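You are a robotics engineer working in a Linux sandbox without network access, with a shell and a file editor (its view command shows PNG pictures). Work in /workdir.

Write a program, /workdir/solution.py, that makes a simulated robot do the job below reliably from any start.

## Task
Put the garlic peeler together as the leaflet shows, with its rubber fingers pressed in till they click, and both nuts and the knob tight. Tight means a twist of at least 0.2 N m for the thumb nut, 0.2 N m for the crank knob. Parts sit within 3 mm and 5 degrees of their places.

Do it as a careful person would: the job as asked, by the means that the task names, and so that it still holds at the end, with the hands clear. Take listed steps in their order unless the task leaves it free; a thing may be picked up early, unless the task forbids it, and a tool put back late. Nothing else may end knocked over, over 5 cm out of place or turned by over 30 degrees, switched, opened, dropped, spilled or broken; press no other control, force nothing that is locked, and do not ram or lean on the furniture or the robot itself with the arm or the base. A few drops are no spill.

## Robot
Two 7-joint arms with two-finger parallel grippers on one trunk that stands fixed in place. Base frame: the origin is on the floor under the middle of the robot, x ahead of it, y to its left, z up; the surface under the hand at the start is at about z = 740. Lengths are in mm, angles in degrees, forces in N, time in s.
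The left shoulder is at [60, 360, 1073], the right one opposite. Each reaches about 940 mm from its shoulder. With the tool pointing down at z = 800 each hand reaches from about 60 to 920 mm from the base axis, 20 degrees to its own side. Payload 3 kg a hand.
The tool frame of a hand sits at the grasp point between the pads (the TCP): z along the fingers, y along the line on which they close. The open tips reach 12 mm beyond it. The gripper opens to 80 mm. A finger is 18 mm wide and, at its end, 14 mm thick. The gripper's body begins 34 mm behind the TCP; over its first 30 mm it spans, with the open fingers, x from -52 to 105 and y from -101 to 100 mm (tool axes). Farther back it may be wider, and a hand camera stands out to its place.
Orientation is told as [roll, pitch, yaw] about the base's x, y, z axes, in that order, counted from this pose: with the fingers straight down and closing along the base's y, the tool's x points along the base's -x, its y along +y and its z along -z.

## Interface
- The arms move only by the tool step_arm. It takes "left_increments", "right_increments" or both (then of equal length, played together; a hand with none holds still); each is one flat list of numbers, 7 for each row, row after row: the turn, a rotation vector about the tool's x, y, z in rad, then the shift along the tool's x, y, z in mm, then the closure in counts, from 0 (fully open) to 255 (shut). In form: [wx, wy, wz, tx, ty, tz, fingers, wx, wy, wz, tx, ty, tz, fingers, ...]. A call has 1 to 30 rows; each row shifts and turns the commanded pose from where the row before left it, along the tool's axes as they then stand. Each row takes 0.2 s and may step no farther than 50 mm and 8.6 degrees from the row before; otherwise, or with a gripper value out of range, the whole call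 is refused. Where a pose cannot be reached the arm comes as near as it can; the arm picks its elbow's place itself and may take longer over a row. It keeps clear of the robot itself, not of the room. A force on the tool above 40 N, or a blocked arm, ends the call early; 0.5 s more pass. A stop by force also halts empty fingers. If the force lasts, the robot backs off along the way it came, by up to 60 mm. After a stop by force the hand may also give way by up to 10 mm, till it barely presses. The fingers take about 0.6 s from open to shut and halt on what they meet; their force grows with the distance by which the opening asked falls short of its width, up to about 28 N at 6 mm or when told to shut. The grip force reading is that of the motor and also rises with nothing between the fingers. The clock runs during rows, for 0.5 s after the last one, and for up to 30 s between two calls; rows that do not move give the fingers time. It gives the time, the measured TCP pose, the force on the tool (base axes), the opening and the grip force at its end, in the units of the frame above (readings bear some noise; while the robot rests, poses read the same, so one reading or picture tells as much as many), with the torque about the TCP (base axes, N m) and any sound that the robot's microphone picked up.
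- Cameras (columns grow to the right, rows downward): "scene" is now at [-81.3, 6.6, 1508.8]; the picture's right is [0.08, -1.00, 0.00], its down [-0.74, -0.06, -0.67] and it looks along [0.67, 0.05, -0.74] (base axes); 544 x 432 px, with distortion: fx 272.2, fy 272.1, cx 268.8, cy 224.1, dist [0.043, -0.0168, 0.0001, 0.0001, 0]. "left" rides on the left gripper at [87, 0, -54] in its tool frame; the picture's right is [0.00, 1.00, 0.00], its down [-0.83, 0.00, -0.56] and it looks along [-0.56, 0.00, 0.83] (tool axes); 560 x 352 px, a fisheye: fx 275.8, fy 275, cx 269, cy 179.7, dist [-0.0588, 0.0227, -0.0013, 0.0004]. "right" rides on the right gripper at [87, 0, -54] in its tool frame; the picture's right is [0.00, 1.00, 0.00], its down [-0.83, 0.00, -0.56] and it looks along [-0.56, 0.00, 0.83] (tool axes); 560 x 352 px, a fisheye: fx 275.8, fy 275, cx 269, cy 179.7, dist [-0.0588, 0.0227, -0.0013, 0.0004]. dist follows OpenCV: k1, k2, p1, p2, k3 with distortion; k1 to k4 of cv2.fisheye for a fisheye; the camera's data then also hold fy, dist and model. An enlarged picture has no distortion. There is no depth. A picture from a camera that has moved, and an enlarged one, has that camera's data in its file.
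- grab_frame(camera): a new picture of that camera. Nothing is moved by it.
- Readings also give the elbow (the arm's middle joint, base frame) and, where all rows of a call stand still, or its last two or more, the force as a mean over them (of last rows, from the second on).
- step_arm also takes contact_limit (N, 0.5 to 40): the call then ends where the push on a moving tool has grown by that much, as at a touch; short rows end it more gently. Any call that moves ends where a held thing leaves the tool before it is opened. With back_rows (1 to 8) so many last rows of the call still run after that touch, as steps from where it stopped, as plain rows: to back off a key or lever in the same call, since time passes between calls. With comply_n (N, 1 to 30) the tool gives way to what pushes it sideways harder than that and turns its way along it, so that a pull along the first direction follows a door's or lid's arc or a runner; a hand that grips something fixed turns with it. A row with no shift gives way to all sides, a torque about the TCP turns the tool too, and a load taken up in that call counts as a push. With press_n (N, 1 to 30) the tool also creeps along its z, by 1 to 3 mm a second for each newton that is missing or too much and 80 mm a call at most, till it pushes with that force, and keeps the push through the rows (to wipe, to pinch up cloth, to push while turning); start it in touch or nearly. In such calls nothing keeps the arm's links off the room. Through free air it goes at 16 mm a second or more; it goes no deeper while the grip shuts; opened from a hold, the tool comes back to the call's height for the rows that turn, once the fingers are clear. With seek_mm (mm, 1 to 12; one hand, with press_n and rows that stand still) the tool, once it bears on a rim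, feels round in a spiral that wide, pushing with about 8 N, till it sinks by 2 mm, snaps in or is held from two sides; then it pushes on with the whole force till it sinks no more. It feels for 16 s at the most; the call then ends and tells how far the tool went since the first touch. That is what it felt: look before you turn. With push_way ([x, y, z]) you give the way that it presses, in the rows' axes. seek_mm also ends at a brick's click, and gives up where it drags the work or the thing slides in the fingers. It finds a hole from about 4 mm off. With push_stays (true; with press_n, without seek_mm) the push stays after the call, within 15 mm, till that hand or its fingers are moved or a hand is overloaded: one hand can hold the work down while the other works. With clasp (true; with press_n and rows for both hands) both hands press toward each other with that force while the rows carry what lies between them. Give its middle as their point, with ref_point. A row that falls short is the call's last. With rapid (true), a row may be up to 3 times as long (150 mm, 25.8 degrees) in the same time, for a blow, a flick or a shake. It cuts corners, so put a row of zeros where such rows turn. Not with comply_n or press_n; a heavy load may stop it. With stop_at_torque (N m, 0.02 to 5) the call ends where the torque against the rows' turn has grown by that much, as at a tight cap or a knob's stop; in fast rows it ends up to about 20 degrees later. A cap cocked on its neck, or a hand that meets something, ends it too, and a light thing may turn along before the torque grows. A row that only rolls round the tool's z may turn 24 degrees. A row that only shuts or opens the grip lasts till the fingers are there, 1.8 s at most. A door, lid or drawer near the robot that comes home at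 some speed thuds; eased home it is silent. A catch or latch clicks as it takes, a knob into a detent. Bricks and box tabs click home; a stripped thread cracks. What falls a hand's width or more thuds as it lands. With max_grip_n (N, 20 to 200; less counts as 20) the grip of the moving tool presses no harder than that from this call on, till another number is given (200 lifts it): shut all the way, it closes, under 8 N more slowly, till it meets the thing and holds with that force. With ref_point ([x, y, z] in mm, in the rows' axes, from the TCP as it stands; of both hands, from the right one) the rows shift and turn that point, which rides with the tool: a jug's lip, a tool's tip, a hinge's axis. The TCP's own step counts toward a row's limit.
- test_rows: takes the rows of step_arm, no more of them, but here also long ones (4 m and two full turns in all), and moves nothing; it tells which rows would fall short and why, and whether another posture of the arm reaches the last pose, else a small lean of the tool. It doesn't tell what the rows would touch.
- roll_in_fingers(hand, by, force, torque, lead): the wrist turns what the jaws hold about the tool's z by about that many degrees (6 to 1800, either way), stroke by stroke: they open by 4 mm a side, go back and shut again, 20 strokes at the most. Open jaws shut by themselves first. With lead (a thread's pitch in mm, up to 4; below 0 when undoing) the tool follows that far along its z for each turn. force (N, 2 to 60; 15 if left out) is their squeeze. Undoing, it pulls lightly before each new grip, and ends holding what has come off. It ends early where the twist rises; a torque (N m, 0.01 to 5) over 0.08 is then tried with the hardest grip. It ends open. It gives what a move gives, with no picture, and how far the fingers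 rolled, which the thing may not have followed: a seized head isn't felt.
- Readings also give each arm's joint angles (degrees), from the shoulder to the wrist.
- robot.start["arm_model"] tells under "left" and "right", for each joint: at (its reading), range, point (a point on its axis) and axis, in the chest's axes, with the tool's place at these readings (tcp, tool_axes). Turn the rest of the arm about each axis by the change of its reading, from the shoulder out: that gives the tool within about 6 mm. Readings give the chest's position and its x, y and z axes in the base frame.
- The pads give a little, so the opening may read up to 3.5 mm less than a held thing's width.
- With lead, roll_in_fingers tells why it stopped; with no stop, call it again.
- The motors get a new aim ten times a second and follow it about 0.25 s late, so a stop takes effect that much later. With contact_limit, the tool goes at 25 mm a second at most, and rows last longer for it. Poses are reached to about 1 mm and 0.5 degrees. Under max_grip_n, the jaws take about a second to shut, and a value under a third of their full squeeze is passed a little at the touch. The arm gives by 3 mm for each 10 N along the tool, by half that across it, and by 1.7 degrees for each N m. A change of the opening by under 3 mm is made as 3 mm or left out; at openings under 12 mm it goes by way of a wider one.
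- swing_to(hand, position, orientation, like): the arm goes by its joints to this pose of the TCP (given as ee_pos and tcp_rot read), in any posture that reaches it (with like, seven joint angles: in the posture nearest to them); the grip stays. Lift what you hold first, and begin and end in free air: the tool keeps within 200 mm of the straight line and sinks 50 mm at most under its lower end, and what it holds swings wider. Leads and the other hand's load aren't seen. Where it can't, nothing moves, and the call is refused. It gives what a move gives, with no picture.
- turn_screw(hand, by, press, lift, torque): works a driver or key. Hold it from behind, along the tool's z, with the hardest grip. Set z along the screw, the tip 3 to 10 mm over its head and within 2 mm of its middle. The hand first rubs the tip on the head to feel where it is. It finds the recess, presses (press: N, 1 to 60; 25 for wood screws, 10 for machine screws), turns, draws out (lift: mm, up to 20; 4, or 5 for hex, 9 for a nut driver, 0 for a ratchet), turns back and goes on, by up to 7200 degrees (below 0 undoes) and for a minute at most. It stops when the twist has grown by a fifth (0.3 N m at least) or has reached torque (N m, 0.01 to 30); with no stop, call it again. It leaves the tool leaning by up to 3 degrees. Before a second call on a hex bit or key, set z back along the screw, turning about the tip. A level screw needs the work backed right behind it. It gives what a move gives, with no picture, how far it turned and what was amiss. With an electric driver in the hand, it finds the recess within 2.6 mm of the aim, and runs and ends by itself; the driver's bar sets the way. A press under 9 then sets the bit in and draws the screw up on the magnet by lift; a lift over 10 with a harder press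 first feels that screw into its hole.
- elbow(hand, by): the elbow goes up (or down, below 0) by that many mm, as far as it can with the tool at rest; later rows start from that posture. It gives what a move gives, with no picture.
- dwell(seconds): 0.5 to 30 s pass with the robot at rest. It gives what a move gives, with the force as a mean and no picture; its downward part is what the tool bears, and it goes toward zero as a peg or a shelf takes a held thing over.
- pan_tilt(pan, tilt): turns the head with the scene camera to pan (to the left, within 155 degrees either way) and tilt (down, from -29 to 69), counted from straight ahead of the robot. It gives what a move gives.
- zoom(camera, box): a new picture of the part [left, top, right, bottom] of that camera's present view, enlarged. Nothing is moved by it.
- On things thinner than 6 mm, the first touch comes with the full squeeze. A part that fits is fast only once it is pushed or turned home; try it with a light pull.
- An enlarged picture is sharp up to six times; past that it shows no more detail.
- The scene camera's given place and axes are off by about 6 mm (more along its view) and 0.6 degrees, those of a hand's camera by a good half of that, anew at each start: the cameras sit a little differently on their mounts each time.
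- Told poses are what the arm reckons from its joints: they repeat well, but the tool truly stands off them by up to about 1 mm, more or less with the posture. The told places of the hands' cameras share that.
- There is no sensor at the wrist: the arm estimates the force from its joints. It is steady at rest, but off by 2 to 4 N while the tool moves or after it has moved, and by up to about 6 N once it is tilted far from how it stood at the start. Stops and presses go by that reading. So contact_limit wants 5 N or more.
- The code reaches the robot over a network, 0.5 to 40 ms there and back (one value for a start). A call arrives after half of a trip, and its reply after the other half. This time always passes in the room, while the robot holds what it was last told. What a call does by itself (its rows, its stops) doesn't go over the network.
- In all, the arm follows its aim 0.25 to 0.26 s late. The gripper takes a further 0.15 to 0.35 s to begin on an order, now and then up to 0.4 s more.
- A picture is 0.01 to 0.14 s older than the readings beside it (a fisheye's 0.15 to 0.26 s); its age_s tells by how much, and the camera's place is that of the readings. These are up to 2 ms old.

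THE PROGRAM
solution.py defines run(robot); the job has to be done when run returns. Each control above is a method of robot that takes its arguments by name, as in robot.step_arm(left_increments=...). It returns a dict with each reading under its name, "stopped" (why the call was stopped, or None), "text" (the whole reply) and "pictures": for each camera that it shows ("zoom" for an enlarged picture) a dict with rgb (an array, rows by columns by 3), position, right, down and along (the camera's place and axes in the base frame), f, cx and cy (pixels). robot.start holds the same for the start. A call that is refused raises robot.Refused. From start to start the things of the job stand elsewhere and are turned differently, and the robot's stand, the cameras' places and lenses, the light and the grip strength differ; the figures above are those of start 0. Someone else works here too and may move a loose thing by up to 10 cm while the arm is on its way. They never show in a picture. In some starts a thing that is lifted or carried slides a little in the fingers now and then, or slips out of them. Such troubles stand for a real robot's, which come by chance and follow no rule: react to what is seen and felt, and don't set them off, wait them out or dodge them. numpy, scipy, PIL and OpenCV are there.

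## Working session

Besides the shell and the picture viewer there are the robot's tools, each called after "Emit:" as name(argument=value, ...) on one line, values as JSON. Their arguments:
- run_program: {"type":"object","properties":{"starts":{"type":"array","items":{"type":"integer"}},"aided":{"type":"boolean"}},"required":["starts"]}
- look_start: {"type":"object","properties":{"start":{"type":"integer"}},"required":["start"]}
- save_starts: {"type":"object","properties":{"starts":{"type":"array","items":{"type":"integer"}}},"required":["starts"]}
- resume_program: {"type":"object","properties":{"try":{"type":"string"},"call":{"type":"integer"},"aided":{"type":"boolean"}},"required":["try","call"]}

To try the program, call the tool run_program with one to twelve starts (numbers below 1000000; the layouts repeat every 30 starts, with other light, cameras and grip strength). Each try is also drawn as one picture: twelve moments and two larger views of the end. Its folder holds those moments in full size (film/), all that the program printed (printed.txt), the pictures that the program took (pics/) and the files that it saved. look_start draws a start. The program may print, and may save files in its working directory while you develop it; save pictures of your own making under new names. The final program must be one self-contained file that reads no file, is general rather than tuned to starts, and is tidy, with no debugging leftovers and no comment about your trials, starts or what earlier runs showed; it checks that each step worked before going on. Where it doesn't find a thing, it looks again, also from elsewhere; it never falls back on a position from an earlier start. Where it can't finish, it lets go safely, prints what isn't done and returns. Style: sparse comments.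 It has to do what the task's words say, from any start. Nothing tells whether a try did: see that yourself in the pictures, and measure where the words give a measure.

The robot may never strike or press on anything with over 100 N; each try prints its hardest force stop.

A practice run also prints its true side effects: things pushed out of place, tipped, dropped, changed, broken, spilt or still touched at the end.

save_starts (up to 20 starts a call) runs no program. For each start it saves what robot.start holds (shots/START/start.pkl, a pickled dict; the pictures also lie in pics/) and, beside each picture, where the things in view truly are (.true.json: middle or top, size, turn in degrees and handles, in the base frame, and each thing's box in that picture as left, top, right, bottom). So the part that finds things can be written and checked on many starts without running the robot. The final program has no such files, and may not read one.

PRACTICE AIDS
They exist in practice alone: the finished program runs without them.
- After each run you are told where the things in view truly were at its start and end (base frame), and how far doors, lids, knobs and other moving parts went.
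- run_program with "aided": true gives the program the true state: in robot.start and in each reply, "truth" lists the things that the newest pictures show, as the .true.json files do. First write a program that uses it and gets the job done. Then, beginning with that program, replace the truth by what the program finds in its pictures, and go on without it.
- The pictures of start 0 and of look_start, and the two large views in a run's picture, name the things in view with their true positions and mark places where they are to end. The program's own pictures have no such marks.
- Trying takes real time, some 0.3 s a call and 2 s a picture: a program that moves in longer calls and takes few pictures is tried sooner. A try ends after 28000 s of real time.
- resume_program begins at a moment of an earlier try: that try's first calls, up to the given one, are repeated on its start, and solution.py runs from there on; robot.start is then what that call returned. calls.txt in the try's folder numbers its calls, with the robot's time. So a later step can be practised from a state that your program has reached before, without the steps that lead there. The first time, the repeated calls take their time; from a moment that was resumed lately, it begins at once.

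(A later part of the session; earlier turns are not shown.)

```bash
cd /workdir; cat src/d_arm.py
```

```text
# ---------------------------------------------------------------- moving

def facing(yaw, pitch=0.0, roll=0.0):
    return turn('z', yaw) @ turn('y', pitch) @ turn('x', roll) @ np.diag([-1.0, 1.0, -1.0, 1.0])


def crust(low, high, step):
    axes = [np.linspace(a, b, int((b - a) / step) + 2) for a, b in zip(low, high)]
    grid = np.stack(np.meshgrid(*axes), -1).reshape(-1, 3)
    return grid[((grid == low) | (grid == high)).any(1)]


PALM = np.vstack([crust((-22, -101, -64), (22, 101, -34), 7), crust((-32, -101, -100), (32, 101, -64), 9),
                  crust((-53, -19, -88), (-22, 19, -42), 7), crust((22, -24, -90), (105, 24, -34), 7),
                  crust((-50, -95, -160), (50, 95, -100), 14), crust((-60, -60, -300), (60, 60, -160), 25)])
PALM_IN_VIEW = oblong(200, 100, 50) + (0, 137, 0)
AT_EASE = [-35, -32, -23, 143, -12, 67, -20]
JAW = np.vstack([crust((-9, 0, -8), (9, 14, 12), 4), crust((-10.5, 0, -34), (10.5, 24, -12), 5)])
BETWEEN_JAWS = crust((-9, -40, -8), (9, 40, 12), 10)


def jaws(opening):
    return [(JAW + (0, opening / 2, 0)) * (1, side, 1) for side in (1, -1)]


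class Cell:
    """The robot and what is known of the table before it."""

    def __init__(self, robot):
        self.robot = robot
        self.reading = robot.start
        self.things = []
        self.strayed = set()
        self.doubts = defaultdict(list)
        self.snapped = False
        self.luck = np.random.default_rng(0)
        self.scene = Camera('scene')
        self.head = np.array(robot.start['pictures']['scene']['position'])
        self.arms = [Arm(self, 'left'), Arm(self, 'right')]

    def call(self, control, **arguments):
        self.reading = getattr(self.robot, control)(**arguments)
        self.snapped |= 'snap' in self.reading['text'].partition('heard:')[2]
        return self.reading

    def zoom(self, camera, low, high):
        reply = self.robot.zoom(camera=camera.name, box=[float(v) for v in (*low, *high)])
        return reply['pictures']['zoom']

    def all(self, kind):
        return [thing for thing in self.things if thing.kind == kind]

    def gap(self, points, ignore=()):
        """The distance from the points to the nearest thing, up to 30."""
        gap = 30.0
        low, high = points.min(0), points.max(0)
        for thing in self.things:
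            first, last = thing.bounds + [[-max(gap, 0)], [max(gap, 0)]]
            if thing not in ignore and (low < last).all() and (high > first).all():
                near = points[((points > first) & (points < last)).all(1)]
                gap = min(gap, thing.distance(near).min()) if len(near) else gap
        return gap

    def clearance(self, tool, opening, ignore=()):
        palm, tips = apply(tool, PALM), apply(tool, np.vstack(jaws(opening)))
        if tips[:, 2].min() < TABLE - 1:
            return -1.0
        return min(self.gap(palm, ignore) - 2, palm[:, 2].min() - TABLE, self.gap(tips, ignore))


class Arm:
    def __init__(self, cell, side):
        self.cell, self.side = cell, side
        self.sign = 1 if side == 'left' else -1
        start = cell.robot.start
        model = start['arm_model'][side]
        self.lens = start['pictures'][side]
        self.camera = Camera(side)
        self.eyes = [inv(self.pose) @ camera_pose(self.lens)]
        self.zero, self.limits, self.axes = (np.array(model[k], float) for k in ('at', 'range', 'axis'))
        self.pivots = np.array(model['point']) + start['chest position']
        self.home = self.aim = self.pose
        self.counts = 0
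        self.load = self.hold = None
        self.girth = 0.0
        self.parked = False
        self.shunned = []

    def read(self, name):
        return self.cell.reading[f'{self.side}_{name}']

    @property
    def pose(self):
        roll, pitch, yaw = self.read('tcp_rot')
        return shift(*self.read('ee_pos')) @ facing(yaw, pitch, roll)

    @property
    def width(self):
        return self.read('grip_width')

    @property
    def other(self):
        return self.cell.arms[self.side == 'left']

    @property
    def eye(self):
        return np.mean(self.eyes, 0)

    def coordinates(self, T):
        """Radius and azimuth from the shoulder, height, tilt, and the wrist's twist from mid-range."""
        x, y, _ = T[:3, 3] - self.pivots[0]
        axis = np.cross(T[:3, 2], UP)
        tilt = axis / max(norm(axis), 1e-9) * (180 - lean(T))
        azimuth = bearing((x, y))
        twist = wrap(bearing(-(spin(-tilt) @ T)[:3, 0]) - azimuth + 45 * self.sign)
        return np.array([np.hypot(x, y), azimuth, T[2, 3], tilt[0], tilt[1], twist])

    def from_coordinates(self, c):
        x, y, _ = self.pivots[0] + turn('z', c[1])[:3, 0] * c[0]
        return shift(x, y, c[2]) @ spin([c[3], c[4], 0]) @ facing(c[5] + c[1] - 45 * self.sign)

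    def chain(self, q):
        """The tool's pose, the joints' axes and points on them."""
        links = np.array([spin(vector) for vector in self.axes * (q - self.zero)[:, None]])
        links[:, :3, 3] = self.pivots - np.einsum('kij,kj->ki', links[:, :3, :3], self.pivots)
        for k in range(1, 7):
            links[k] = links[k - 1] @ links[k]
        axes, pivots = np.einsum('kij,nkj->nki', links[:, :3, :3], np.array([self.axes, self.pivots]))
        return links[6] @ self.home, axes, pivots + links[:, :3, 3]

    def strain(self, goal):
        """How near its limits the arm is in a pose: 0 at ease, infinite out of reach."""
        radius, azimuth, _, _, _, twist = self.coordinates(goal)
        across = max(0, -self.sign * azimuth - 57) / 10
        if abs(twist) > 155 or across > 1 or norm(apply(goal, (0, 0, -207)) - self.pivots[0]) > 815:
            return np.inf
        failures = sum(norm(T[:3, 3] - goal[:3, 3]) < gap and angle_between(T, goal) < angle
                       for T, gap, angle in self.shunned)
        strain = 0.2 * (twist / 150) ** 2 + across ** 2 + 1.5 * failures
        q = np.array([-self.sign * azimuth, (radius - 520) / 6, 0, 200 - radius / 6, 0, 55, self.sign * twist - 45])
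        weights = np.array([1, 1, 0.1, 1, 1, 1, 1])
        for _ in range(16):
            T, axes, pivots = self.chain(q)
            error = np.concatenate([goal[:3, 3] - T[:3, 3], 200 * rotation_vector(goal @ inv(T))])
            if norm(error) < 1:
                room = np.abs(self.limits.T - q).min(0) - (0, 0, 0, 30, 0, 0, 0) * np.array(q[3] < 90)
                return strain + np.sum(np.square(np.maximum(0, 1 - room / 35)))
            J = np.vstack([np.cross(axes, T[:3, 3] - pivots).T, 200 * axes.T])
            step = np.degrees(weights * (J.T @ np.linalg.solve(J * weights @ J.T + 30 * np.eye(6), error)))
            q = np.clip(q + step / max(1, np.abs(step).max() / 25), self.limits[:, 0] + 5, self.limits[:, 1] - 5)
        return np.inf

    def play(self, poses, rest=0, **options):
        """Runs through the poses; tells whether it got to the end."""
        self.parked = False
        poses = list(poses)
        poses += [poses[-1] if poses else self.aim] * rest
        for k in range(0, len(poses), 30):
            rows = []
            for T in poses[k:k + 30]:
                step, self.aim = inv(self.aim) @ T, T
                rows += [*rotation_vector(step), *step[:3, 3], self.counts]
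            reply = self.cell.call('step_arm', **{self.side + '_increments': [float(v) for v in rows]}, **options)
            if reply['stopped']:
                self.aim = self.pose
            self.check_load()
            if reply['stopped']:
                return False
        return True

    def check_load(self):
        if self.load:
            self.load.pose = self.pose @ self.hold
            if self.width < 0.3 * self.girth - 1.5 or 'left the tool' in (self.cell.reading['stopped'] or ''):
                thing, self.load = self.load, None
                raise Lost(thing, 'slipped out of the fingers')

    def arc(self, start, goal, stride):
        a, b = self.coordinates(start), self.coordinates(goal)
        d = b - a
        length = np.hypot(norm(d[[0, 2]]), np.radians(d[1]) * max(a[0], b[0]))
        count = int(max(length / stride, np.hypot(norm(d[3:5]), d[1] + d[5]) / 7.5)) + 1
        return [self.from_coordinates(a + d * (k + 1) / count) for k in range(count)]

    def slide(self, way, stride=20.0, rest=2, **options):
        count = int(norm(way) / stride) + 1
        return self.play([shift(*np.multiply(way, (k + 1) / count)) @ self.aim for k in range(count)], rest, **options)

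    def glide(self, goal, stride=20.0, rest=3, **options):
        self.aim = self.pose
        return self.play(self.arc(self.aim, goal, stride), rest, **options)

    def withdraw(self, distance):
        self.slide(-self.pose[:3, 2] * 30, 8, 0)
        self.slide(-self.pose[:3, 2] * (distance - 30), 40, 0)

    def press(self, force):
        if self.slide((0, 0, -6 - force / 2), 1.5, contact_limit=force):
            self.slide(self.pose[:3, 3] - self.aim[:3, 3])

    def seek(self, force):
        self.play([], 3, press_n=force, seek_mm=3, push_way=[float(v) for v in -self.pose[2, :3]])
        self.aim = self.pose

    def stir(self, middle, size):
        """Moves the load in a ring about a pose, then turns it to and fro there."""
        moves = [shift(*point) for point in ring(size, 0)[::2]]
        moves += [turn('z', size * k / 4) for k in (0, 1, 2, 3, 3, 2, 1, 0, -1, -2, -3, -3, -2, -1, 0)]
        self.play([middle @ move @ inv(self.hold) for move in moves], 1)

    def sink(self, height):
        self.slide((0, 0, height - self.load.place[2]), 1.5, contact_limit=9)

    def twist(self):
        """Gives what lies between the jaws a quarter turn with the whole grip; tells whether the torque ended it."""
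        counts = self.counts
        self.shut()
        free = self.play([self.aim @ turn('z', a) for a in range(5, 91, 5)], 2, stop_at_torque=0.55)
        self.counts = counts
        self.play([], 1)
        return not free

    def trim(self, goal, point=(0, 0, 0)):
        """Works off what the joints' friction leaves of the way to the goal."""
        for limit in (0.35, 0.5, 0.7):
            error = apply(goal, point) - apply(self.pose, point)
            if norm(error[:2]) < limit and abs(error[2]) < 1.2:
                return
            self.slide(error * 0.8)

    def room(self, tool):
        """The gap round the hand and its load; empty jaws count as a block, as they may shut on the way."""
        if self.load:
            opening, points = self.width, apply(tool @ self.hold, self.load.cloud)
        else:
            opening = max(self.width, 80 * (1 - self.counts / 255))
            points = apply(tool, BETWEEN_JAWS * (1, opening / 80, 1))
        return min(self.cell.clearance(tool, opening, [self.load]), self.cell.gap(points, [self.load]),
                   points[:, 2].min() - TABLE)

    def travel(self, goal):
        """Goes to the goal by the lowest way that is clear."""
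        if abs(self.read('joint angles')[2]) > 35:
            self.cell.call('elbow', hand=self.side, by=400)
        start = self.aim = self.pose
        routes, detours = [[goal]], []
        for height in np.arange(min(start[2, 3], goal[2, 3]) + 10, 1130, 25):
            a, b = (shift(z=max(0, height - T[2, 3])) @ T for T in (start, goal))
            routes.append([a, b, goal])
            detours.append([a, shift(x=-100) @ a, shift(x=-100) @ b, b, goal])
        for route in routes[:12] + detours[4:]:
            legs = list(zip([start] + route, route))
            checked = legs if len(legs) == 1 else legs[1:-1]
            need = min(22 if self.load else 14, 0.7 * self.room(checked[0][0]), 0.7 * self.room(checked[-1][1]))
            if (need > 6 or len(legs) == 1) and all(self.room(T) > max(need, 3)
                                                    for a, b in checked for T in self.arc(a, b, 20)):
                break
        else:
            raise Trouble(f'the {self.side} arm has no clear way')
        path = []
        for a, b in legs:
            if norm(a - b) > 0.01:
                path += self.arc(a, b, 36 if self.load else 46) + [b]
        if self.load and len(path) > 2:
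            path[-2:] = self.arc(path[-3], goal, 12)
        free = self.play(path, 3)
        for _ in range(3):
            if norm(self.pose[:3, 3] - goal[:3, 3]) < 3 and angle_between(self.pose, goal) < 1.5:
                return
            free = free and self.glide(goal)
        self.shunned.append((goal, 60, 25))
        raise Trouble(f'the {self.side} arm ' + ('falls short' if free else 'was stopped on its way'))

    def park(self):
        if self.parked:
            return
        position, yaw = [250, 700 * self.sign, 1100], 30 * self.sign
        try:
            self.travel(shift(*position) @ facing(yaw))
        except Trouble:
            self.glide(shift(z=max(0, 1020 - self.pose[2, 3])) @ self.pose)
            if self.pose[2, 3] < 960:
                raise
            self.cell.call('swing_to', hand=self.side, position=position, orientation=[0, 0, yaw], like=AT_EASE)
            self.aim = self.pose
        self.parked = True

    def open(self, opening, wait=True):
        self.load = None
        self.counts = int(round(255 * (1 - max(opening, 14) / 80)))
        if wait:
            self.play([], 1)

    def shut(self):
        self.counts = 255
        self.play([], 1)
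        self.play([], 2)
        self.girth = self.width

    def view(self, picture, tool, subject):
        blind = [apply(tool, jaw) for jaw in jaws(self.width)] + [apply(tool @ self.eye, PALM_IN_VIEW)]
        if self.load and self.load is not subject:
            blind += [apply(tool @ self.hold, solid) for solid in self.load.solids]
        if not self.other.parked:
            blind += [apply(self.other.pose, jaw) for jaw in jaws(self.other.width)]
        screens = [apply(thing.pose, solid) for thing in self.cell.things for solid in thing.solids
                   if thing not in (subject, self.load) and thing.kind != 'leaflet' and subject is not self.load]
        return View(picture, self.camera, blind, screens)

    def preview(self, tool, subject):
        right, down, along, position = (tool @ self.eye)[:3].T
        picture = dict(rgb=np.zeros((70, 130, 3)), position=position, right=right, down=down, along=along,
                       f=44.0, cx=65.0, cy=35.0)
        return self.view(picture, tool, subject)

    def look(self, points, margin, subject):
        """An enlarged picture of the points."""
        lens = self.lens
        v = apply(inv(self.pose @ self.eye), points)
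        r = np.maximum(norm(v[:, :2], axis=1), 1e-6)
        theta = np.minimum(np.arctan2(r, v[:, 2]), 1.3)
        bent = theta * np.polyval([*lens['dist'][::-1], 1], theta ** 2)
        uv = (lens['cx'], lens['cy']) + lens['f'] * v[:, :2] * (bent / r)[:, None]
        size = np.array(lens['rgb'].shape[1::-1])
        uv = np.clip(uv, (50, 0), size - (50, 0))
        half = max(47, np.ptp(uv, axis=0).max() / 2 + margin * lens['f'] / norm(v, axis=1).mean())
        half = np.minimum(half, size / 2 - (50, 0))
        middle = np.clip((uv.min(0) + uv.max(0)) / 2, half, size - half)
        picture = self.cell.zoom(self.camera, middle - half, middle + half)
        self.eyes.append(inv(self.pose) @ camera_pose(picture))
        tool = camera_pose(picture) @ inv(self.eye)
        return self.view(picture, tool, subject), tool
```

```bash
cd /workdir; cat src/g_steps.py
```

```text
# ---------------------------------------------------------------- the steps of the leaflet

STEPS = ['pan', 'rotor'] + ['finger'] * 6 + ['shaft', 'drum', 'bar', 'nut', 'nut', 'bush', 'crank', 'knob']
PITCH = 1.5

# What a part is centred by, and its height over the table. Counted from its place: how high it is clear of all,
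# where it can first meet something, and how far it has to sink by a light touch. Last, the push that it gets.
Seat = namedtuple('Seat', 'on height clear contact entered push')
SEATS = {
    'pan': Seat('base', 14, 38, 11, 8, 0),
    'rotor': Seat('base', 25, 27, 17, 3, 18),
    'finger': Seat('rotor', 27, 16, 8, 2, 30),
    'shaft': Seat('rotor', 45.5, 45, 14.1, 3, 20),
    'drum': Seat('rotor', 18.5, 124, 18, 8, 0),
    'bar': Seat('base', 92, 50, 24, 3, 12),
    'nut': Seat('base', 102, 24, 14, 11.5, 10),
    'bush': Seat('bar', 92, 50, 28, 6, 28),
    'crank': Seat('shaft', 110, 32, 11, 3, 20),
    'knob': Seat('shaft', 122, 22, 11, 9.5, 10),
}
CRANK_STOP = shift(77, -27.5, 144) @ facing(180, -80)


class Assembly(Workbench):
    def support(self, kind):
        return next((thing for thing in self.all(SEATS[kind].on) if thing.fitted), self.first('base'))

    def goals(self, kind):
        """The poses that a part of this kind may take next."""
        support = self.support(kind)
        T = flat(*support.place[:2], TABLE + SEATS[kind].height, bearing(support.pose[:, 0]))
        if kind in COUNTS:
            places = [T @ shift(*p) for p in (ROTOR_HOLES if kind == 'finger' else ((POST, 0), (-POST, 0)))]
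            taken = [thing.place for thing in self.all(kind) if thing.fitted]
            places = [U for U in places if all(norm(U[:2, 3] - p[:2]) > 15 for p in taken)]
            return turned(max(places, key=lambda U: U[0, 3]) if kind == 'finger' else places[0], 15)
        return turned(T, {'crank': 60, 'knob': 20}.get(kind, SYMMETRY[kind]))

    def best_goal(self, arm, thing, grip):
        goals = [shift(z=2) @ T for T in self.goals(thing.kind)]
        _, goal = easiest(arm, goals, grip, thing, SEATS[thing.kind].clear + 20)
        return None if goal is None else shift(z=-2) @ goal

    def planner(self, thing, arms):
        """How to take a part: to fit it, to pass it to the other hand, or to tip it up."""
        kind = thing.kind
        if lean(thing.pose) < 45:
            grips = [FROM_THE_TOP[kind]] if kind == 'finger' else GRIPS[kind]
            return choose(arms, thing, self.goals(kind), grips, SEATS[kind].clear + 20)
        if kind not in FROM_THE_TOP:
            return choose(arms, thing, None, tumbled_pinches(thing, (48, 43)))
        givers = [arm for arm in arms if self.best_goal(arm.other, thing, FROM_THE_TOP[kind]) is not None]
        return choose(givers, thing, None, GRIPS[kind] if kind == 'finger' else tumbled_pinches(thing, (0,)))

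    def clear_ahead(self):
        """Sets aside what could no longer be gripped when its turn comes."""
        for other in [part for part in self.loose() if norm(part.place - self.first('base').place) < 260] * 2:
            earlier = {part: self.goals(part.kind)[0] for part in self.loose(STEPS[:STEPS.index(other.kind)])}
            alone = {part: AWAY for part in self.loose() if part is not other} | earlier
            if earlier and other.kind != 'shaft' and not suppose(alone, self.grippable, other):
                with suppress(Stuck):
                    self.set_aside(other, lambda: suppose(earlier, self.planner, other, self.arms))

    def look_ahead(self, thing):
        """Has the hand that will fit a part measure its seat while still empty; returns the arm that is to take it."""
        kind = thing.kind
        arm, grip, _, goal, _ = self.planner(thing, self.arms)
        if lean(thing.pose) < 45:
            self.sight_seat(arm, kind, goal, grip.tool)
        elif kind in FROM_THE_TOP:
            grip = FROM_THE_TOP[kind]
            self.sight_seat(arm.other, kind, self.best_goal(arm.other, thing, grip), grip.tool)
        return arm

    def fetch(self, kind):
        """Gets a part of this kind into the hand that will fit it."""
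        parts = self.loose([kind])
        if not parts:
            raise Trouble(f'a {kind} is not to be seen')
        parts = [part for part in parts if part.bounds[0, 2] > TABLE + 25] or parts
        self.clear_ahead()
        for _ in range(10):
            thing = cheapest(parts, lambda part: self.planner(part, self.arms))
            if not thing:
                thing = cheapest(parts, self.grippable) or parts[0]
                self.set_aside(thing, lambda: self.planner(thing, self.arms))
                continue
            arm = self.look_ahead(thing)
            plan = self.take(thing, lambda _: self.planner(thing, [arm]))
            if plan and lean(thing.pose) < 45:
                return plan.arm
            if plan and kind in FROM_THE_TOP:
                return self.hand_over(plan.arm)
            if plan:
                self.put_anywhere(plan.arm, facing(0, -24 if lean(thing.pose) < 135 else -31) @ plan.arm.hold)
        raise Trouble(f'the {kind} is out of reach')

    def hand_over(self, giver):
        """Passes a part that lay flat to the other hand, which takes it from its top."""
        taker, thing = giver.other, giver.load
        grip = FROM_THE_TOP[thing.kind]
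        for z, x in [(z, x) for z in range(830, 980, 30) for x in (470, 430, 510)]:
            offer = shift(x, 0, z) @ facing(-90 * giver.sign, -45)
            reach = offer @ giver.hold @ grip.tool
            if giver.room(offer) > 15 and min(self.clearance(reach @ shift(*back), 30, [thing])
                                              for back in ((0, 0, 0), (-45, 0, -70))) > 15:
                break
        giver.travel(offer)
        self.check_hold(giver)
        thing.pose = giver.pose @ giver.hold
        taker.open(28, wait=False)
        taker.travel(thing.pose @ grip.tool @ shift(z=-130))
        try:
            self.receive(taker, thing, grip)
        except Trouble:
            taker.open(28)
            taker.withdraw(100)
            taker.park()
            raise
        giver.open(28)
        taker.load = thing
        giver.withdraw(120)
        giver.park()
        return taker

    def receive(self, taker, thing, grip):
        reach, views, period = thing.pose @ grip.tool, [], thing.shape.period
        for back in ((-45, 0, -70), (0, 0, -30)):
            taker.glide(reach @ shift(*back), 30)
            views.append(taker.look(apply(thing.pose, thing.shape.points), 8, thing)[0])
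            slack = (3, 3, 1.5, 1, 1, 0.01 + period / 20)
            thing.pose, share = locate(views[-1], thing.shape, thing.pose, 4, period / 2, slack, reach)
            if share < 0.35:
                raise Trouble(f'the {thing.kind} is not seen by the other hand')
        thing.pose, _ = refine(views, thing.shape, thing.pose, reach, (3, 3, 3, 2, 2, 0.01), 1.5)
        roll = bearing((inv(thing.pose) @ reach)[:, 0])
        reach = thing.pose @ turn('z', roll) @ grip.tool
        taker.glide(reach @ shift(z=-22))
        taker.trim(reach @ shift(z=-22))
        if not taker.slide(reach[:3, 3] - taker.pose[:3, 3], 4, contact_limit=8):
            raise Trouble('the hands met')
        taker.hold = inv(taker.pose) @ thing.pose
        taker.shut()
        if taker.width < 8:
            raise Trouble(f'the other hand missed the {thing.kind}')

    def sight_seat(self, arm, kind, goal, grip):
        """Measures what the part is to sit on; returns the goal as corrected."""
        support, tool = self.support(kind), goal @ grip
        relative = inv(support.pose) @ goal
        arm.other.park()
        if kind == 'bar':
            ends = []
            for x in (-POST, POST):
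                self.measure(arm, support, tool, 'stud', shift(x))
                ends.append(apply(support.pose, (x, 0, 0)))
            support.move(flat(*np.mean(ends, 0), bearing(ends[1] - ends[0])))
        else:
            marks = {'pan': ('boss',), 'rotor': ('boss',), 'nut': ('stud', shift(relative[0, 3])),
                     'bush': ('bearing',), 'knob': ('stud', shift(z=-28.5))}
            self.measure(arm, support, tool, *marks.get(kind, ()))
        return support.pose @ relative

    def insert(self, arm):
        """Brings the load down into its place, or onto its thread; returns that place."""
        thing = arm.load
        seat = SEATS[thing.kind]
        for attempt in range(3):
            self.check_hold(arm)
            goal = self.best_goal(arm, thing, Grip(inv(arm.hold), arm.girth, 0))
            if goal is None:
                break
            if attempt or not self.support(thing.kind).fitted:
                goal = self.sight_seat(arm, thing.kind, goal, inv(arm.hold))
            arm.travel(shift(z=seat.clear) @ goal @ inv(arm.hold))
            self.check_hold(arm)
            if thing.kind in THREADED and (norm(arm.hold[:2, 3]) > 2.5 or lean(arm.hold) < 175):
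                break
            arm.glide(shift(z=seat.clear) @ goal @ inv(arm.hold))
            self.snapped = False
            (self.lower_over_studs if thing.kind == 'bar' else self.lower)(arm, goal, seat.contact)
            left = thing.place[2] - goal[2, 3]
            if left > seat.entered and seat.push:
                arm.seek(seat.push)
            elif left > seat.entered:
                arm.stir(shift(z=left - 2) @ goal, 1.8)
                arm.sink(goal[2, 3] - 1.5)
            if thing.place[2] - goal[2, 3] < seat.entered and self.press_home(arm):
                return goal
            arm.slide((0, 0, goal[2, 3] + seat.clear - thing.place[2]), 5, 3)
        raise Trouble(f'the {thing.kind} does not go in')

    def lower_over_studs(self, arm, goal, contact):
        """Sees that both studs have entered the bar; pushed with one end still on top, it would tilt and jam."""
        tops = shift(z=contact) @ goal
        for size in (0, 1.8, 2.5, 3.2):
            self.lower(arm, shift(z=-2) @ tops, 2)
            if size:
                arm.stir(shift(z=-3.5) @ tops, size)
            arm.sink(tops[2, 3] - 6)
            self.check_hold(arm)
            if apply(arm.pose @ arm.hold, [(POST, 0, 0), (-POST, 0, 0)])[:, 2].max() < tops[2, 3] - 2.5:
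                return arm.sink(goal[2, 3] - 1.5)
            arm.slide((0, 0, 20), 4, 3)
            self.check_hold(arm)
        raise Trouble('the bar does not go over the studs')

    def press_home(self, arm):
        """Pushes the load home and tells whether it is; a finger has to click."""
        kind = arm.load.kind
        if kind == 'finger':
            for force in (18, 31):
                if not self.snapped:
                    arm.press(force)
            return self.snapped
        if SEATS[kind].push and kind not in THREADED:
            arm.press(SEATS[kind].push)
        return True

    def tamp(self, arm):
        """Pushes the bush down with the fingertips on its flange, where it cannot slide between them."""
        arm.open(arm.girth + PLAY)
        arm.slide((0, 0, 13), 5)
        arm.open(18)
        arm.press(31)

    def crank_stop(self, helper):
        """A pose in which the shut jaws keep the crank from going round, near the line of the posts."""
        base = self.first('base').pose
        base = base @ turn('z', 0 if base[1, 0] * helper.sign > 0 else 180)
        for a in sorted(range(-90, 91, 6), key=abs):
            stop = base @ turn('z', a) @ CRANK_STOP
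            way = [stop @ shift(z=-back) for back in (0, 20, 50, 110)]
            if all(self.clearance(T, 0) > 2 and helper.strain(T) < 2 for T in way):
                return stop
        raise Trouble('the crank cannot be held')

    def screw_on(self, arm, goal):
        """Turns the load down and tells whether it got tight; for the knob the other hand holds the crank."""
        helper = arm.other if arm.load.kind == 'knob' else None
        if not helper:
            return self.turn_down(arm, goal)
        stop = self.crank_stop(helper)
        helper.counts = 255
        helper.travel(stop @ shift(z=-110))
        try:
            helper.slide(stop[:3, 3] - helper.pose[:3, 3], 8, contact_limit=8)
            return self.turn_down(arm, goal)
        finally:
            helper.withdraw(110)
            helper.park()

    def turn_down(self, arm, goal):
        thing, left = arm.load, arm.load.place[2] - goal[2, 3]
        upright = arm.coordinates(goal @ GRIPS[thing.kind][0].tool) * (1, 1, 1, 0, 0, 0) + (0, 0, 0, 0, 0, 40)
        upright = shift(*-goal[:3, 3]) @ arm.from_coordinates(upright)
        for angle in (720, 720, 720, 360, 360, 360):
            arm.open(42, wait=False)
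            reply = self.call('roll_in_fingers', hand=arm.side, by=angle, force=25, torque=0.28, lead=PITCH)
            left = max(0, left - PITCH * reply['fingers rolled'] / 360)
            thing.pose = shift(*thing.place[:2], goal[2, 3] + left)
            arm.glide(shift(*thing.place) @ upright)
            if (reply['stopped'] or left < 1) and self.tighten(arm, thing, upright):
                return left < 3
        return False

    def tighten(self, arm, thing, upright):
        """Twists until, twice running, the torque has risen or the part has stayed behind the slipping jaws."""
        firm, stopped, before = 0, False, np.nan
        for _ in range(7):
            view, _ = arm.look(apply(thing.pose, thing.shape.points), 10, thing)
            T, share = locate(view, thing.shape, thing.pose, 6, 30, (6, 6, 0.5, 0.01, 0.01, 3))
            angle = bearing(T[:, 0]) if share > FOUND else np.nan
            firm = firm + 1 if stopped or abs(wrap(angle - before, 60)) < 11 else 0
            if share > FOUND:
                thing.pose = flat(*T[:2, 3], thing.place[2], angle)
            if firm == 2:
                return True
            arm.trim(shift(*thing.place) @ upright)
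            stopped, before = arm.twist(), angle
            arm.glide(shift(*thing.place) @ upright)
        return False

    def fit(self, kind):
        for _ in range(2):
            arm = self.fetch(kind)
            thing = arm.load
            goal = self.insert(arm)
            if kind in THREADED and not self.screw_on(arm, goal):
                print(f'Not done: the {kind} does not get tight')
            if kind == 'bush':
                self.tamp(arm)
            self.let_go(arm, arm.girth + PLAY + 2)
            if kind not in THREADED:
                thing.pose = goal
            if kind in THREADED or kind == 'finger' or self.sits(arm, thing):
                thing.pose = shift(z=goal[2, 3] - thing.place[2]) @ thing.pose
                thing.fitted = self.support(kind).fitted = True
                return self.support(kind).riders.append(thing)
        raise Trouble(f'the {kind} does not sit in its place')

    def sits(self, arm, thing):
        place = thing.place
        self.spot(arm, thing, 9, 6)
        return norm(thing.place - place) < 4.5

    def look_at_seat(self, kind):
        """Returns a part that has fallen onto the place where it was to go."""
        goals = self.goals(kind)
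        thing = Thing(kind, shift(z=10) @ goals[0])
        self.things = [other for other in self.things if other.fitted or other.kind != kind] + [thing]
        shape, arm = thing.shape, self.arms[int(thing.place[1] < 0)]
        around = Shape([], [apply(T, shape.points[::5]) + 10 * UP for T in goals])
        span, sweep = max(15, shape.radius / 3), 20 if kind == 'bar' else shape.period / 2
        arm.other.park()
        arm.travel(viewpoint(arm, facing(0), thing, around, np.eye(4)))
        view, _ = arm.look(around.points, span + 10, thing)
        guesses = [shift(z=z) @ goals[0] @ spin(tilt) for z in range(0, int(SEATS[kind].contact) + 6, 6)
                   for tilt in ((0, 0, 0), (8, 0, 0), (-8, 0, 0), (0, 8, 0), (0, -8, 0))]
        slack = (6, 6, 3, 4, 4, 3 if sweep else 0.01)
        thing.pose, share = best_of((locate(view, shape, T, span, sweep, slack, T) for T in guesses), 0.9)
        if share < 0.65:
            raise Lost(thing, 'is not on its seat')
        self.support(kind).fitted = True
        return thing

    def survey(self, kind=None):
        fallen = []
        if kind in self.strayed:
            with suppress(Trouble):
                fallen.append(self.look_at_seat(kind))
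        self.take_stock(self.scene_views(), fallen)
        self.look_around()

    def persist(self, step, *arguments):
        """Does a step; after trouble it frees the hands, looks at the table anew and tries again."""
        self.doubts.clear()
        for attempt in range(12):
            try:
                if attempt:
                    self.free_hands()
                    self.survey(*arguments)
                return step(*arguments)
            except (Trouble, self.robot.Refused) as trouble:
                print(f'Trouble: {trouble}')
                if isinstance(trouble, Lost):
                    self.strayed.add(trouble.thing.kind)
        raise Trouble('giving up')

    def free_hands(self):
        for arm in self.arms:
            if arm.load:
                arm.other.park()
                self.put_back(arm)
        for arm in self.arms:
            arm.park()


def run(robot):
    job = Assembly(robot)
    done = 0
    try:
        job.persist(job.get_bearings)
        for kind in STEPS:
            job.persist(job.fit, kind)
            done += 1
    except Trouble:
        print('Not done:', ', '.join(STEPS[done:]))
    try:
        job.persist(job.free_hands)
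    except Trouble:
        print('Not done: clearing the hands')
```

```bash
cd /workdir; cat src/f_job.py
```

```text
# ---------------------------------------------------------------- finding, taking and putting down

COUNTS = {'finger': 6, 'nut': 2}
THREADED = ('nut', 'knob')
FOUND = 0.45
ADRIFT = (9, 9, 9, 1, 1, 3)


class Workbench(Cell):
    def first(self, kind):
        if not self.all(kind):
            raise Trouble(f'the {kind} is not to be seen')
        return self.all(kind)[0]

    def loose(self, kinds=GRIPS):
        return [thing for thing in self.things if thing.kind in kinds and not thing.fitted]

    def missing(self):
        return [kind for kind in PATCHES for _ in range(COUNTS.get(kind, 1) - len(self.all(kind)))]

    def scene_views(self):
        for arm in self.arms:
            arm.park()
        self.call('pan_tilt', pan=3, tilt=50)
        self.call('dwell', seconds=0.5)
        whole = View(self.robot.grab_frame(camera='scene')['pictures']['scene'], self.scene)
        views = []
        for xs in ((190, 560), (540, 980)):
            for ys in ((-660, -180), (-200, 280), (260, 740)):
                uv = whole.project([(x, y, z) for x in xs for y in ys for z in (TABLE, TABLE + 60)])
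                low, high = np.maximum(uv.min(0) - 2, 0), np.minimum(uv.max(0) + 2, whole.rgb.shape[1::-1])
                views.append(View(self.zoom(self.scene, low, high), self.scene))
        return views

    def take_stock(self, views, keep=()):
        """Renews what is known of the loose things."""
        self.top = Chart(views)
        self.things = [thing for thing in self.things if thing.fitted or thing in keep]
        self.things += filter(None, [self.top.leaflet()])
        self.add_missing(self.top)

    def add_missing(self, chart):
        for thing in self.things:
            chart.account(thing)
        for kind in self.missing():
            thing = (kind != 'shaft' or kind in self.strayed) and chart.find(kind, self.things, self.doubts[kind])
            if thing:
                if kind in self.strayed and thing.radius < 50:
                    self.perch(thing, chart.clearest(thing.place).pose[:3, 3])
                self.things.append(thing)
                self.add_belongings(thing, self.strayed)

    def perch(self, thing, eye):
        """Raises a small part along the line of sight onto what would otherwise hide it."""
        centre = apply(thing.pose, thing.shape.centre)
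        ray = (eye - centre) / (eye - centre)[2]
        below = [other for other in self.things if other.kind in ('base', 'pan', 'rotor', 'bar', 'block')]
        for lift in (*range(104, 98, -1), *range(36, 4, -1)):
            foot = centre + lift * ray - (centre[2] - TABLE + 1) * UP
            searched = any(norm(centre + lift * ray - point) < 15 for point in self.doubts[thing.kind])
            if not searched and any(other.distance(foot[None])[0] < 0.5 for other in below):
                thing.pose = shift(*lift * ray) @ thing.pose
                return

    def add_belongings(self, thing, but=()):
        thing.riders = [part for part in belongings(thing) if not self.all(part.kind) and part.kind not in but]
        self.things += thing.riders

    def look_around(self):
        """Searches from above and behind, with the hands' cameras, for what the head's camera has not found."""
        for arm in self.arms:
            for x, y in ((740, 110), (720, 420), (500, 480), (500, 150)):
                tool = shift(x, y * arm.sign, 980) @ facing(-168 * arm.sign)
                if self.missing() and arm.strain(tool) < 2 and arm.room(tool) > 25:
                    arm.travel(tool)
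                    self.add_missing(Chart([arm.look(apply(tool @ arm.eye, [(0, 0, 300)]), 400, None)[0]]))
            arm.park()
        if self.all('block') and not self.all('shaft'):
            self.add_belongings(self.first('block'))

    def get_bearings(self):
        """Finds everything, and the errors in the three cameras' mounts."""
        views = self.scene_views()
        self.take_stock(views)
        marks = sorted([self.first('rotor'), self.first('block')], key=lambda thing: -thing.place[1])
        marks.append(self.first('base'))
        seen = [(self.top.clearest(thing.place), thing.shape, thing.pose) for thing in marks]
        for arm, thing in zip(self.arms, marks):
            self.calibrate_hand(arm, thing)
            if arm.sign * marks[2].place[1] >= 0:
                self.measure(arm, marks[2], facing(0))
            arm.park()
        misfit, _ = calibrate(self.scene, seen, [thing.pose for thing in marks])
        if misfit > 4:
            raise Trouble('the cameras disagree')
        self.take_stock(views)
        self.first('base').move(resting('base', *marks[2].place[:2], bearing(marks[2].pose[:, 0])))
        self.look_around()

    def calibrate_hand(self, arm, thing):
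        sightings = []
        azimuth = arm.coordinates(thing.pose @ facing(0))[1]
        for yaw, pitch in ((60, 0), (0, 25), (-30, 0), (-120, 0)):
            tools = []
            for a, p in product((0, 20, -20), (0, -15, 15, -35)):
                tool = facing(azimuth + (yaw + a) * arm.sign, pitch + p)
                tool = shift(*(thing.place - apply(tool @ arm.eye, (0, 0, 140 + 1.3 * thing.shape.radius)))) @ tool
                if arm.room(tool) > 25:
                    tools.append((arm.strain(tool) + abs(a) / 50 + abs(p) / 40, tool))
            cost, tool = min(tools, key=lambda pair: pair[0], default=(np.inf, None))
            if cost < np.inf:
                arm.travel(tool)
                span = 18 if sightings else 40
                view, _ = arm.look(apply(thing.pose, thing.shape.points), span, thing)
                guesses = [shift(*depth * view.pose[:3, 2]) @ thing.pose for depth in (0, 7, -7, 14, -14)]
                T, share = best_of((locate(view, thing.shape, T, span, 6, ADRIFT) for T in guesses), 0.9)
                if share < FOUND:
                    raise Lost(thing, 'is not where it was')
                thing.move(resting(thing.kind, *T[:2, 3], bearing(T[:, 0])))
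                sightings.append((view, thing.shape, T))
        for _ in range(3 if len(sightings) >= 3 else 0):
            misfit, T = calibrate(arm.camera, sightings)
            if misfit < 0.3:
                return thing.move(T)
            sightings = [(view, shape, locate(view, shape, T, 5, 0, ADRIFT)[0]) for view, shape, _ in sightings]
        if len(sightings) < 3 or misfit > 0.8:
            raise Trouble(f'the {arm.side} camera could not be checked')
        thing.move(T)

    def spot(self, arm, thing, span, sweep, shape=None, offset=np.eye(4), earlier=None):
        """Looks at a thing, or at a mark on it, from where the hand is; an earlier view adds the height."""
        shape = shape or thing.shape
        T = thing.pose @ offset
        stray = thing.kind in self.strayed and thing in self.loose()
        doubt = stray and not thing.seen
        view, _ = arm.look(apply(T, shape.points), span + (shape.radius / 2 + 15 if doubt else 4), thing)
        lying = 45 < lean(T) < 165
        twist = 3.0 if shape.period or lying else 0.01
        frame = shift(*apply(T, shape.centre))
        tries = [T, nudge(frame, (0, 0, 0, 0, 0, 180)) @ T] if lying and not thing.seen else [T]
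        tries += [T @ SAGGING] if thing.kind == 'crank' and T[2, 3] > TABLE + 100 else []
        slack = (6, 6, 1, 0.01, 0.01, twist)
        U, share = best_of(locate(view, shape, U, span, sweep * (twist > 1), slack) for U in tries)
        if shape is not thing.shape and share < 0.65:
            U, share = best_of([(U, share)] + [locate(view, shape, shift(x, y) @ T, 2, 0, slack)
                                               for x, y in product((0, 4, -4), repeat=2)])
        if doubt and share < 0.78:
            U, share = best_of([(U, share), self.examine(view, thing)])
        if share < (0.3 if stray and not doubt else FOUND):
            self.doubts[thing.kind].append(apply(T, shape.centre))
            raise Lost(thing, 'is not where it was')
        if earlier and norm(apply(U, shape.centre)[:2] - frame[:2, 3]) < (6 if stray else 2.5):
            tilt = 2.0 if stray else 0.01
            U, _ = refine([earlier, view], shape, U, frame, (6, 6, 3, tilt, tilt, twist), 3 if stray else 1.5)
        if thing.fitted or thing.kind == 'base':
            U[2, 3] = T[2, 3]
        thing.move(U @ inv(offset))
        thing.seen = True
        return view

    def examine(self, view, thing):
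        """Fits a part that may have fallen: whichever way up, on the table or on top of something."""
        kind = thing.kind
        stances, anchor, _ = TUMBLES.get(kind, ([], None, 0))
        anchor = anchor if kind == 'crank' else thing.shape.centre
        seen_at = apply(thing.pose, anchor)
        ray = self.head - seen_at
        fits, expected = [], max(0, thing.bounds[0, 2] - TABLE)
        for height in [expected] + [z for z in (0, 12, 24) if abs(z - expected) > 5]:
            for T in [np.eye(4) if stances else thing.pose] + stances:
                T = shift(z=height) @ set_down(thing, T)
                point, shape, level = apply(T, anchor), shape_of(kind, T), abs(T[2, 2]) > 0.99
                T = shift(*(seen_at + ray / ray[2] * (point[2] - seen_at[2]) - point)) @ T
                sweep = min(shape.period / 2, 14 if kind == 'bar' else 180) if level else 180
                tilt = 0.01 if level and not height else 3
                T, _ = locate(view, shape, T, 22, sweep, (6, 6, 3, tilt, tilt, 3), shift(*apply(T, anchor)))
                T, share = refine([view], shape, T, T @ shift(*shape.centre),
                                  (2, 2, 2, tilt, tilt, 12 if shape.period == 60 else tilt), 1.2)
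                lift = apply(T, thing.cloud)[:, 2].min() - TABLE
                fits.append((T, share - max(abs(lift - expected) / 300, (-5 - lift) / 15)))
            if best_of(fits)[1] > 0.65:
                break
        return best_of(fits)

    def measure(self, arm, thing, tool, mark=None, offset=np.eye(4)):
        """Goes and looks, with the hand turned like the tool."""
        shape = SHAPES[mark or thing.kind]
        arm.travel(viewpoint(arm, tool, thing, shape, thing.pose @ offset))
        sweep = 30 if shape.period == 60 or thing.kind == 'finger' else 14
        return self.spot(arm, thing, max(12, shape.radius / 4), sweep, shape, offset)

    def take(self, thing, planner):
        """Lifts a thing as the planner says, once it and its close neighbours have been seen from near by."""
        arm, grip, pose, _, _ = required(planner(self.arms), thing)
        arm.other.park()
        arm.open(grip.width + PLAY, wait=False)
        hand = apply(pose @ grip.tool, np.vstack(jaws(grip.width + PLAY) + [PALM]))
        for other in self.things:
            if other is not thing and other.shape and not other.seen and other.distance(hand).min() < 6:
                self.measure(arm, other, pose @ grip.tool)
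        view = self.measure(arm, thing, pose @ grip.tool)
        plan = planner([arm])
        if not plan:
            return None
        grip, thing.pose = plan.grip, plan.pose
        arm.open(grip.width + PLAY, wait=False)
        rise = max(36, thing.bounds[1, 2] + 25 - (thing.pose @ grip.tool)[2, 3])
        arm.travel(shift(z=rise) @ thing.pose @ grip.tool)
        self.spot(arm, thing, 5, 5, earlier=view)
        self.grasp(arm, thing, grip, rise - 10)
        return plan

    def grasp(self, arm, thing, grip, rise):
        tool = thing.pose @ grip.tool
        arm.glide(shift(z=rise) @ tool)
        arm.trim(shift(z=rise) @ tool)
        reached = arm.slide((0, 0, tool[2, 3] - arm.pose[2, 3]), 5, contact_limit=9)
        if reached or arm.pose[2, 3] - tool[2, 3] < 2.5:
            arm.shut()
        squared = thing.kind == 'finger' and grip.width < 30
        if abs(arm.width - (14 if squared else grip.width)) > 5:
            arm.shunned.append((tool, 5, 7))
            self.let_go(arm, grip.width + PLAY)
            raise Lost(thing, 'could not be gripped')
        for other in self.things:
            other.riders = [rider for rider in other.riders if rider is not thing]
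        for rider in thing.riders:
            rider.fitted = True
        if squared:
            skew = wrap(bearing(arm.pose[:, 1]) + 90 - bearing(thing.pose[:, 2]), 180)
            thing.pose = nudge(shift(*arm.pose[:3, 3]), (0, 0, 0, 0, 0, skew)) @ thing.pose
        arm.load, arm.hold = thing, inv(arm.pose) @ thing.pose
        thing.origin, thing.riders = thing.pose, []
        arm.slide((0, 0, 25), 6, 0)
        arm.slide((0, 0, 15), 10, 3)

    def check_hold(self, arm):
        """Sees how the part sits in the fingers."""
        thing = arm.load
        view, tool = arm.look(apply(arm.pose @ arm.hold, thing.shape.points), 10, thing)
        twist = 3.0 if thing.shape.period or thing.kind == 'finger' else 1.0
        held = tool @ arm.hold
        spins = thing.kind in THREADED or thing.kind == 'shaft' and lean(thing.origin) > 45 and lean(arm.hold) > 150
        T, share = locate(view, thing.shape, held, 3, 30 if spins else 3, (3, 2, 0.3, 1, 2, twist), tool)
        held = held @ turn('z', bearing((inv(held) @ T)[:, 0])) if spins else held
        for drop in (0, 8, 16, 24):
            if share < 0.55 or not drop and norm(apply(T - held, thing.shape.centre)) > 2.5:
                U, better = locate(view, thing.shape, shift(z=-drop) @ held, 6, 18, (4, 4, 1, 1, 1, 6),
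                                   tool @ turn('x', 90))
                if better > share + 0.12:
                    T, share = U, better
        slide = inv(T) @ held
        if share >= FOUND:
            arm.hold = inv(tool) @ T
        if share < FOUND or norm(apply(slide - np.eye(4), inv(arm.hold)[:3, 3])) > 7 or angle_between(T, held) > 12:
            raise Trouble(f'the {thing.kind} has slid in the hand')

    def lower(self, arm, goal, contact):
        """Lowers the load until it is in its place or bears on something."""
        tool = goal @ inv(arm.hold)
        arm.glide(shift(z=contact + 3.5) @ tool, 8)
        arm.trim(shift(z=contact + 3.5) @ tool, arm.hold[:3, 3])
        arm.sink(goal[2, 3] - 1.5)

    def let_go(self, arm, opening):
        arm.open(opening)
        arm.slide((0, 0, 20), 7, 0)
        arm.slide((0, 0, 25), rest=3)

    def put_down(self, arm, goal):
        thing = arm.load
        arm.travel(shift(z=40) @ goal @ inv(arm.hold))
        self.lower(arm, goal, 30)
        self.let_go(arm, arm.girth + PLAY)
        thing.pose, thing.seen = shift(z=goal[2, 3] - thing.place[2]) @ thing.pose, False

    def put_anywhere(self, arm, stance):
        """Lets the load go just over a free spot, turned like the stance; it may fall over there."""
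        thing = arm.load
        palm = apply(set_down(thing, stance) @ inv(arm.hold), PALM)
        for T in self.free_spots(thing, stance, 45):
            T = shift(z=max(3, TABLE + 3 - palm[:, 2].min())) @ T
            if effort(arm, T @ inv(arm.hold), arm.girth + PLAY, thing, 100) < 2.5:
                self.put_down(arm, T)
                return self.strayed.add(thing.kind)
        self.put_down(arm, thing.origin)

    def put_back(self, arm):
        """Puts the load down where it came from, or else on a free spot."""
        thing = arm.load
        _, goal = easiest(arm, alike(thing, thing.origin), Grip(inv(arm.hold), arm.girth, 0), thing)
        if goal is not None:
            self.put_down(arm, goal)
        else:
            self.put_anywhere(arm, turn('y', 35) if thing.kind in FROM_THE_TOP else facing(0) @ arm.hold)

    def free_spots(self, thing, stance, step):
        """Poses on the bare table, the roomiest and handiest first."""
        spots = []
        for yaw in range(0, 360, step):
            T = set_down(thing, turn('z', yaw) @ stance)
            area = apply(T, thing.cloud[::2])
            for x in range(300, 721, 30):
                for y in range(-420, 421, 30):
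                    gap = self.gap(area + (x, y, 0), [thing])
                    if gap > 10 and self.top.on_table(ring(thing.radius + 30, TABLE, x, y)):
                        cost = np.hypot(x - 480, y) / 400 + norm(thing.place[:2] - (x, y)) / 800 - gap / 40
                        spots.append((cost + 0.25 * self.luck.random(), shift(x, y) @ T))
        return [T for _, T in sorted(spots, key=lambda spot: spot[0])]

    def set_aside(self, thing, usable):
        """Moves a thing to a free spot at which it is usable."""
        arms = [arm for arm in self.arms if choose([arm], thing, None, any_grip(thing))]
        if not arms:
            return self.make_room(thing)
        stance = thing.pose if toppled(thing) else np.eye(4) if thing.kind != 'finger' else inv(LYING)
        for T in self.free_spots(thing, stance, 45 if len(alike(thing, stance)) < 3 else 360)[:200]:
            def planner(arms):
                return choose(arms, thing, alike(thing, T), any_grip(thing))

            then = suppose({thing: T}, usable)
            if then and then.cost < (4.5 if toppled(thing) else 2) and planner(arms):
                plan = self.take(thing, planner)
                return plan and self.put_down(plan.arm, plan.goal @ plan.grip.tool @ plan.arm.hold)
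        raise Stuck(f'there is no spot for the {thing.kind}')

    def grippable(self, thing):
        return choose(self.arms, thing, None, any_grip(thing))

    def make_room(self, thing):
        """Moves a neighbour that keeps the hands from a thing."""
        neighbours = sorted(self.loose(), key=lambda other: other.distance(thing.place[None])[0])[1:6]
        for other in sorted(neighbours, key=lambda other: other.kind == 'shaft'):
            if suppose({other: AWAY}, self.grippable, thing) and self.grippable(other):
                return self.set_aside(other, lambda: self.grippable(thing) and self.grippable(other))
        raise Stuck(f'the {thing.kind} is out of reach')


def cheapest(things, planner):
    plans = [(planner(thing), thing) for thing in things]
    return min((pair for pair in plans if pair[0]), key=lambda pair: pair[0].cost, default=(None, None))[1]


def required(plan, thing):
    if not plan:
        raise Stuck(f'the {thing.kind} is out of reach')
    return plan
```

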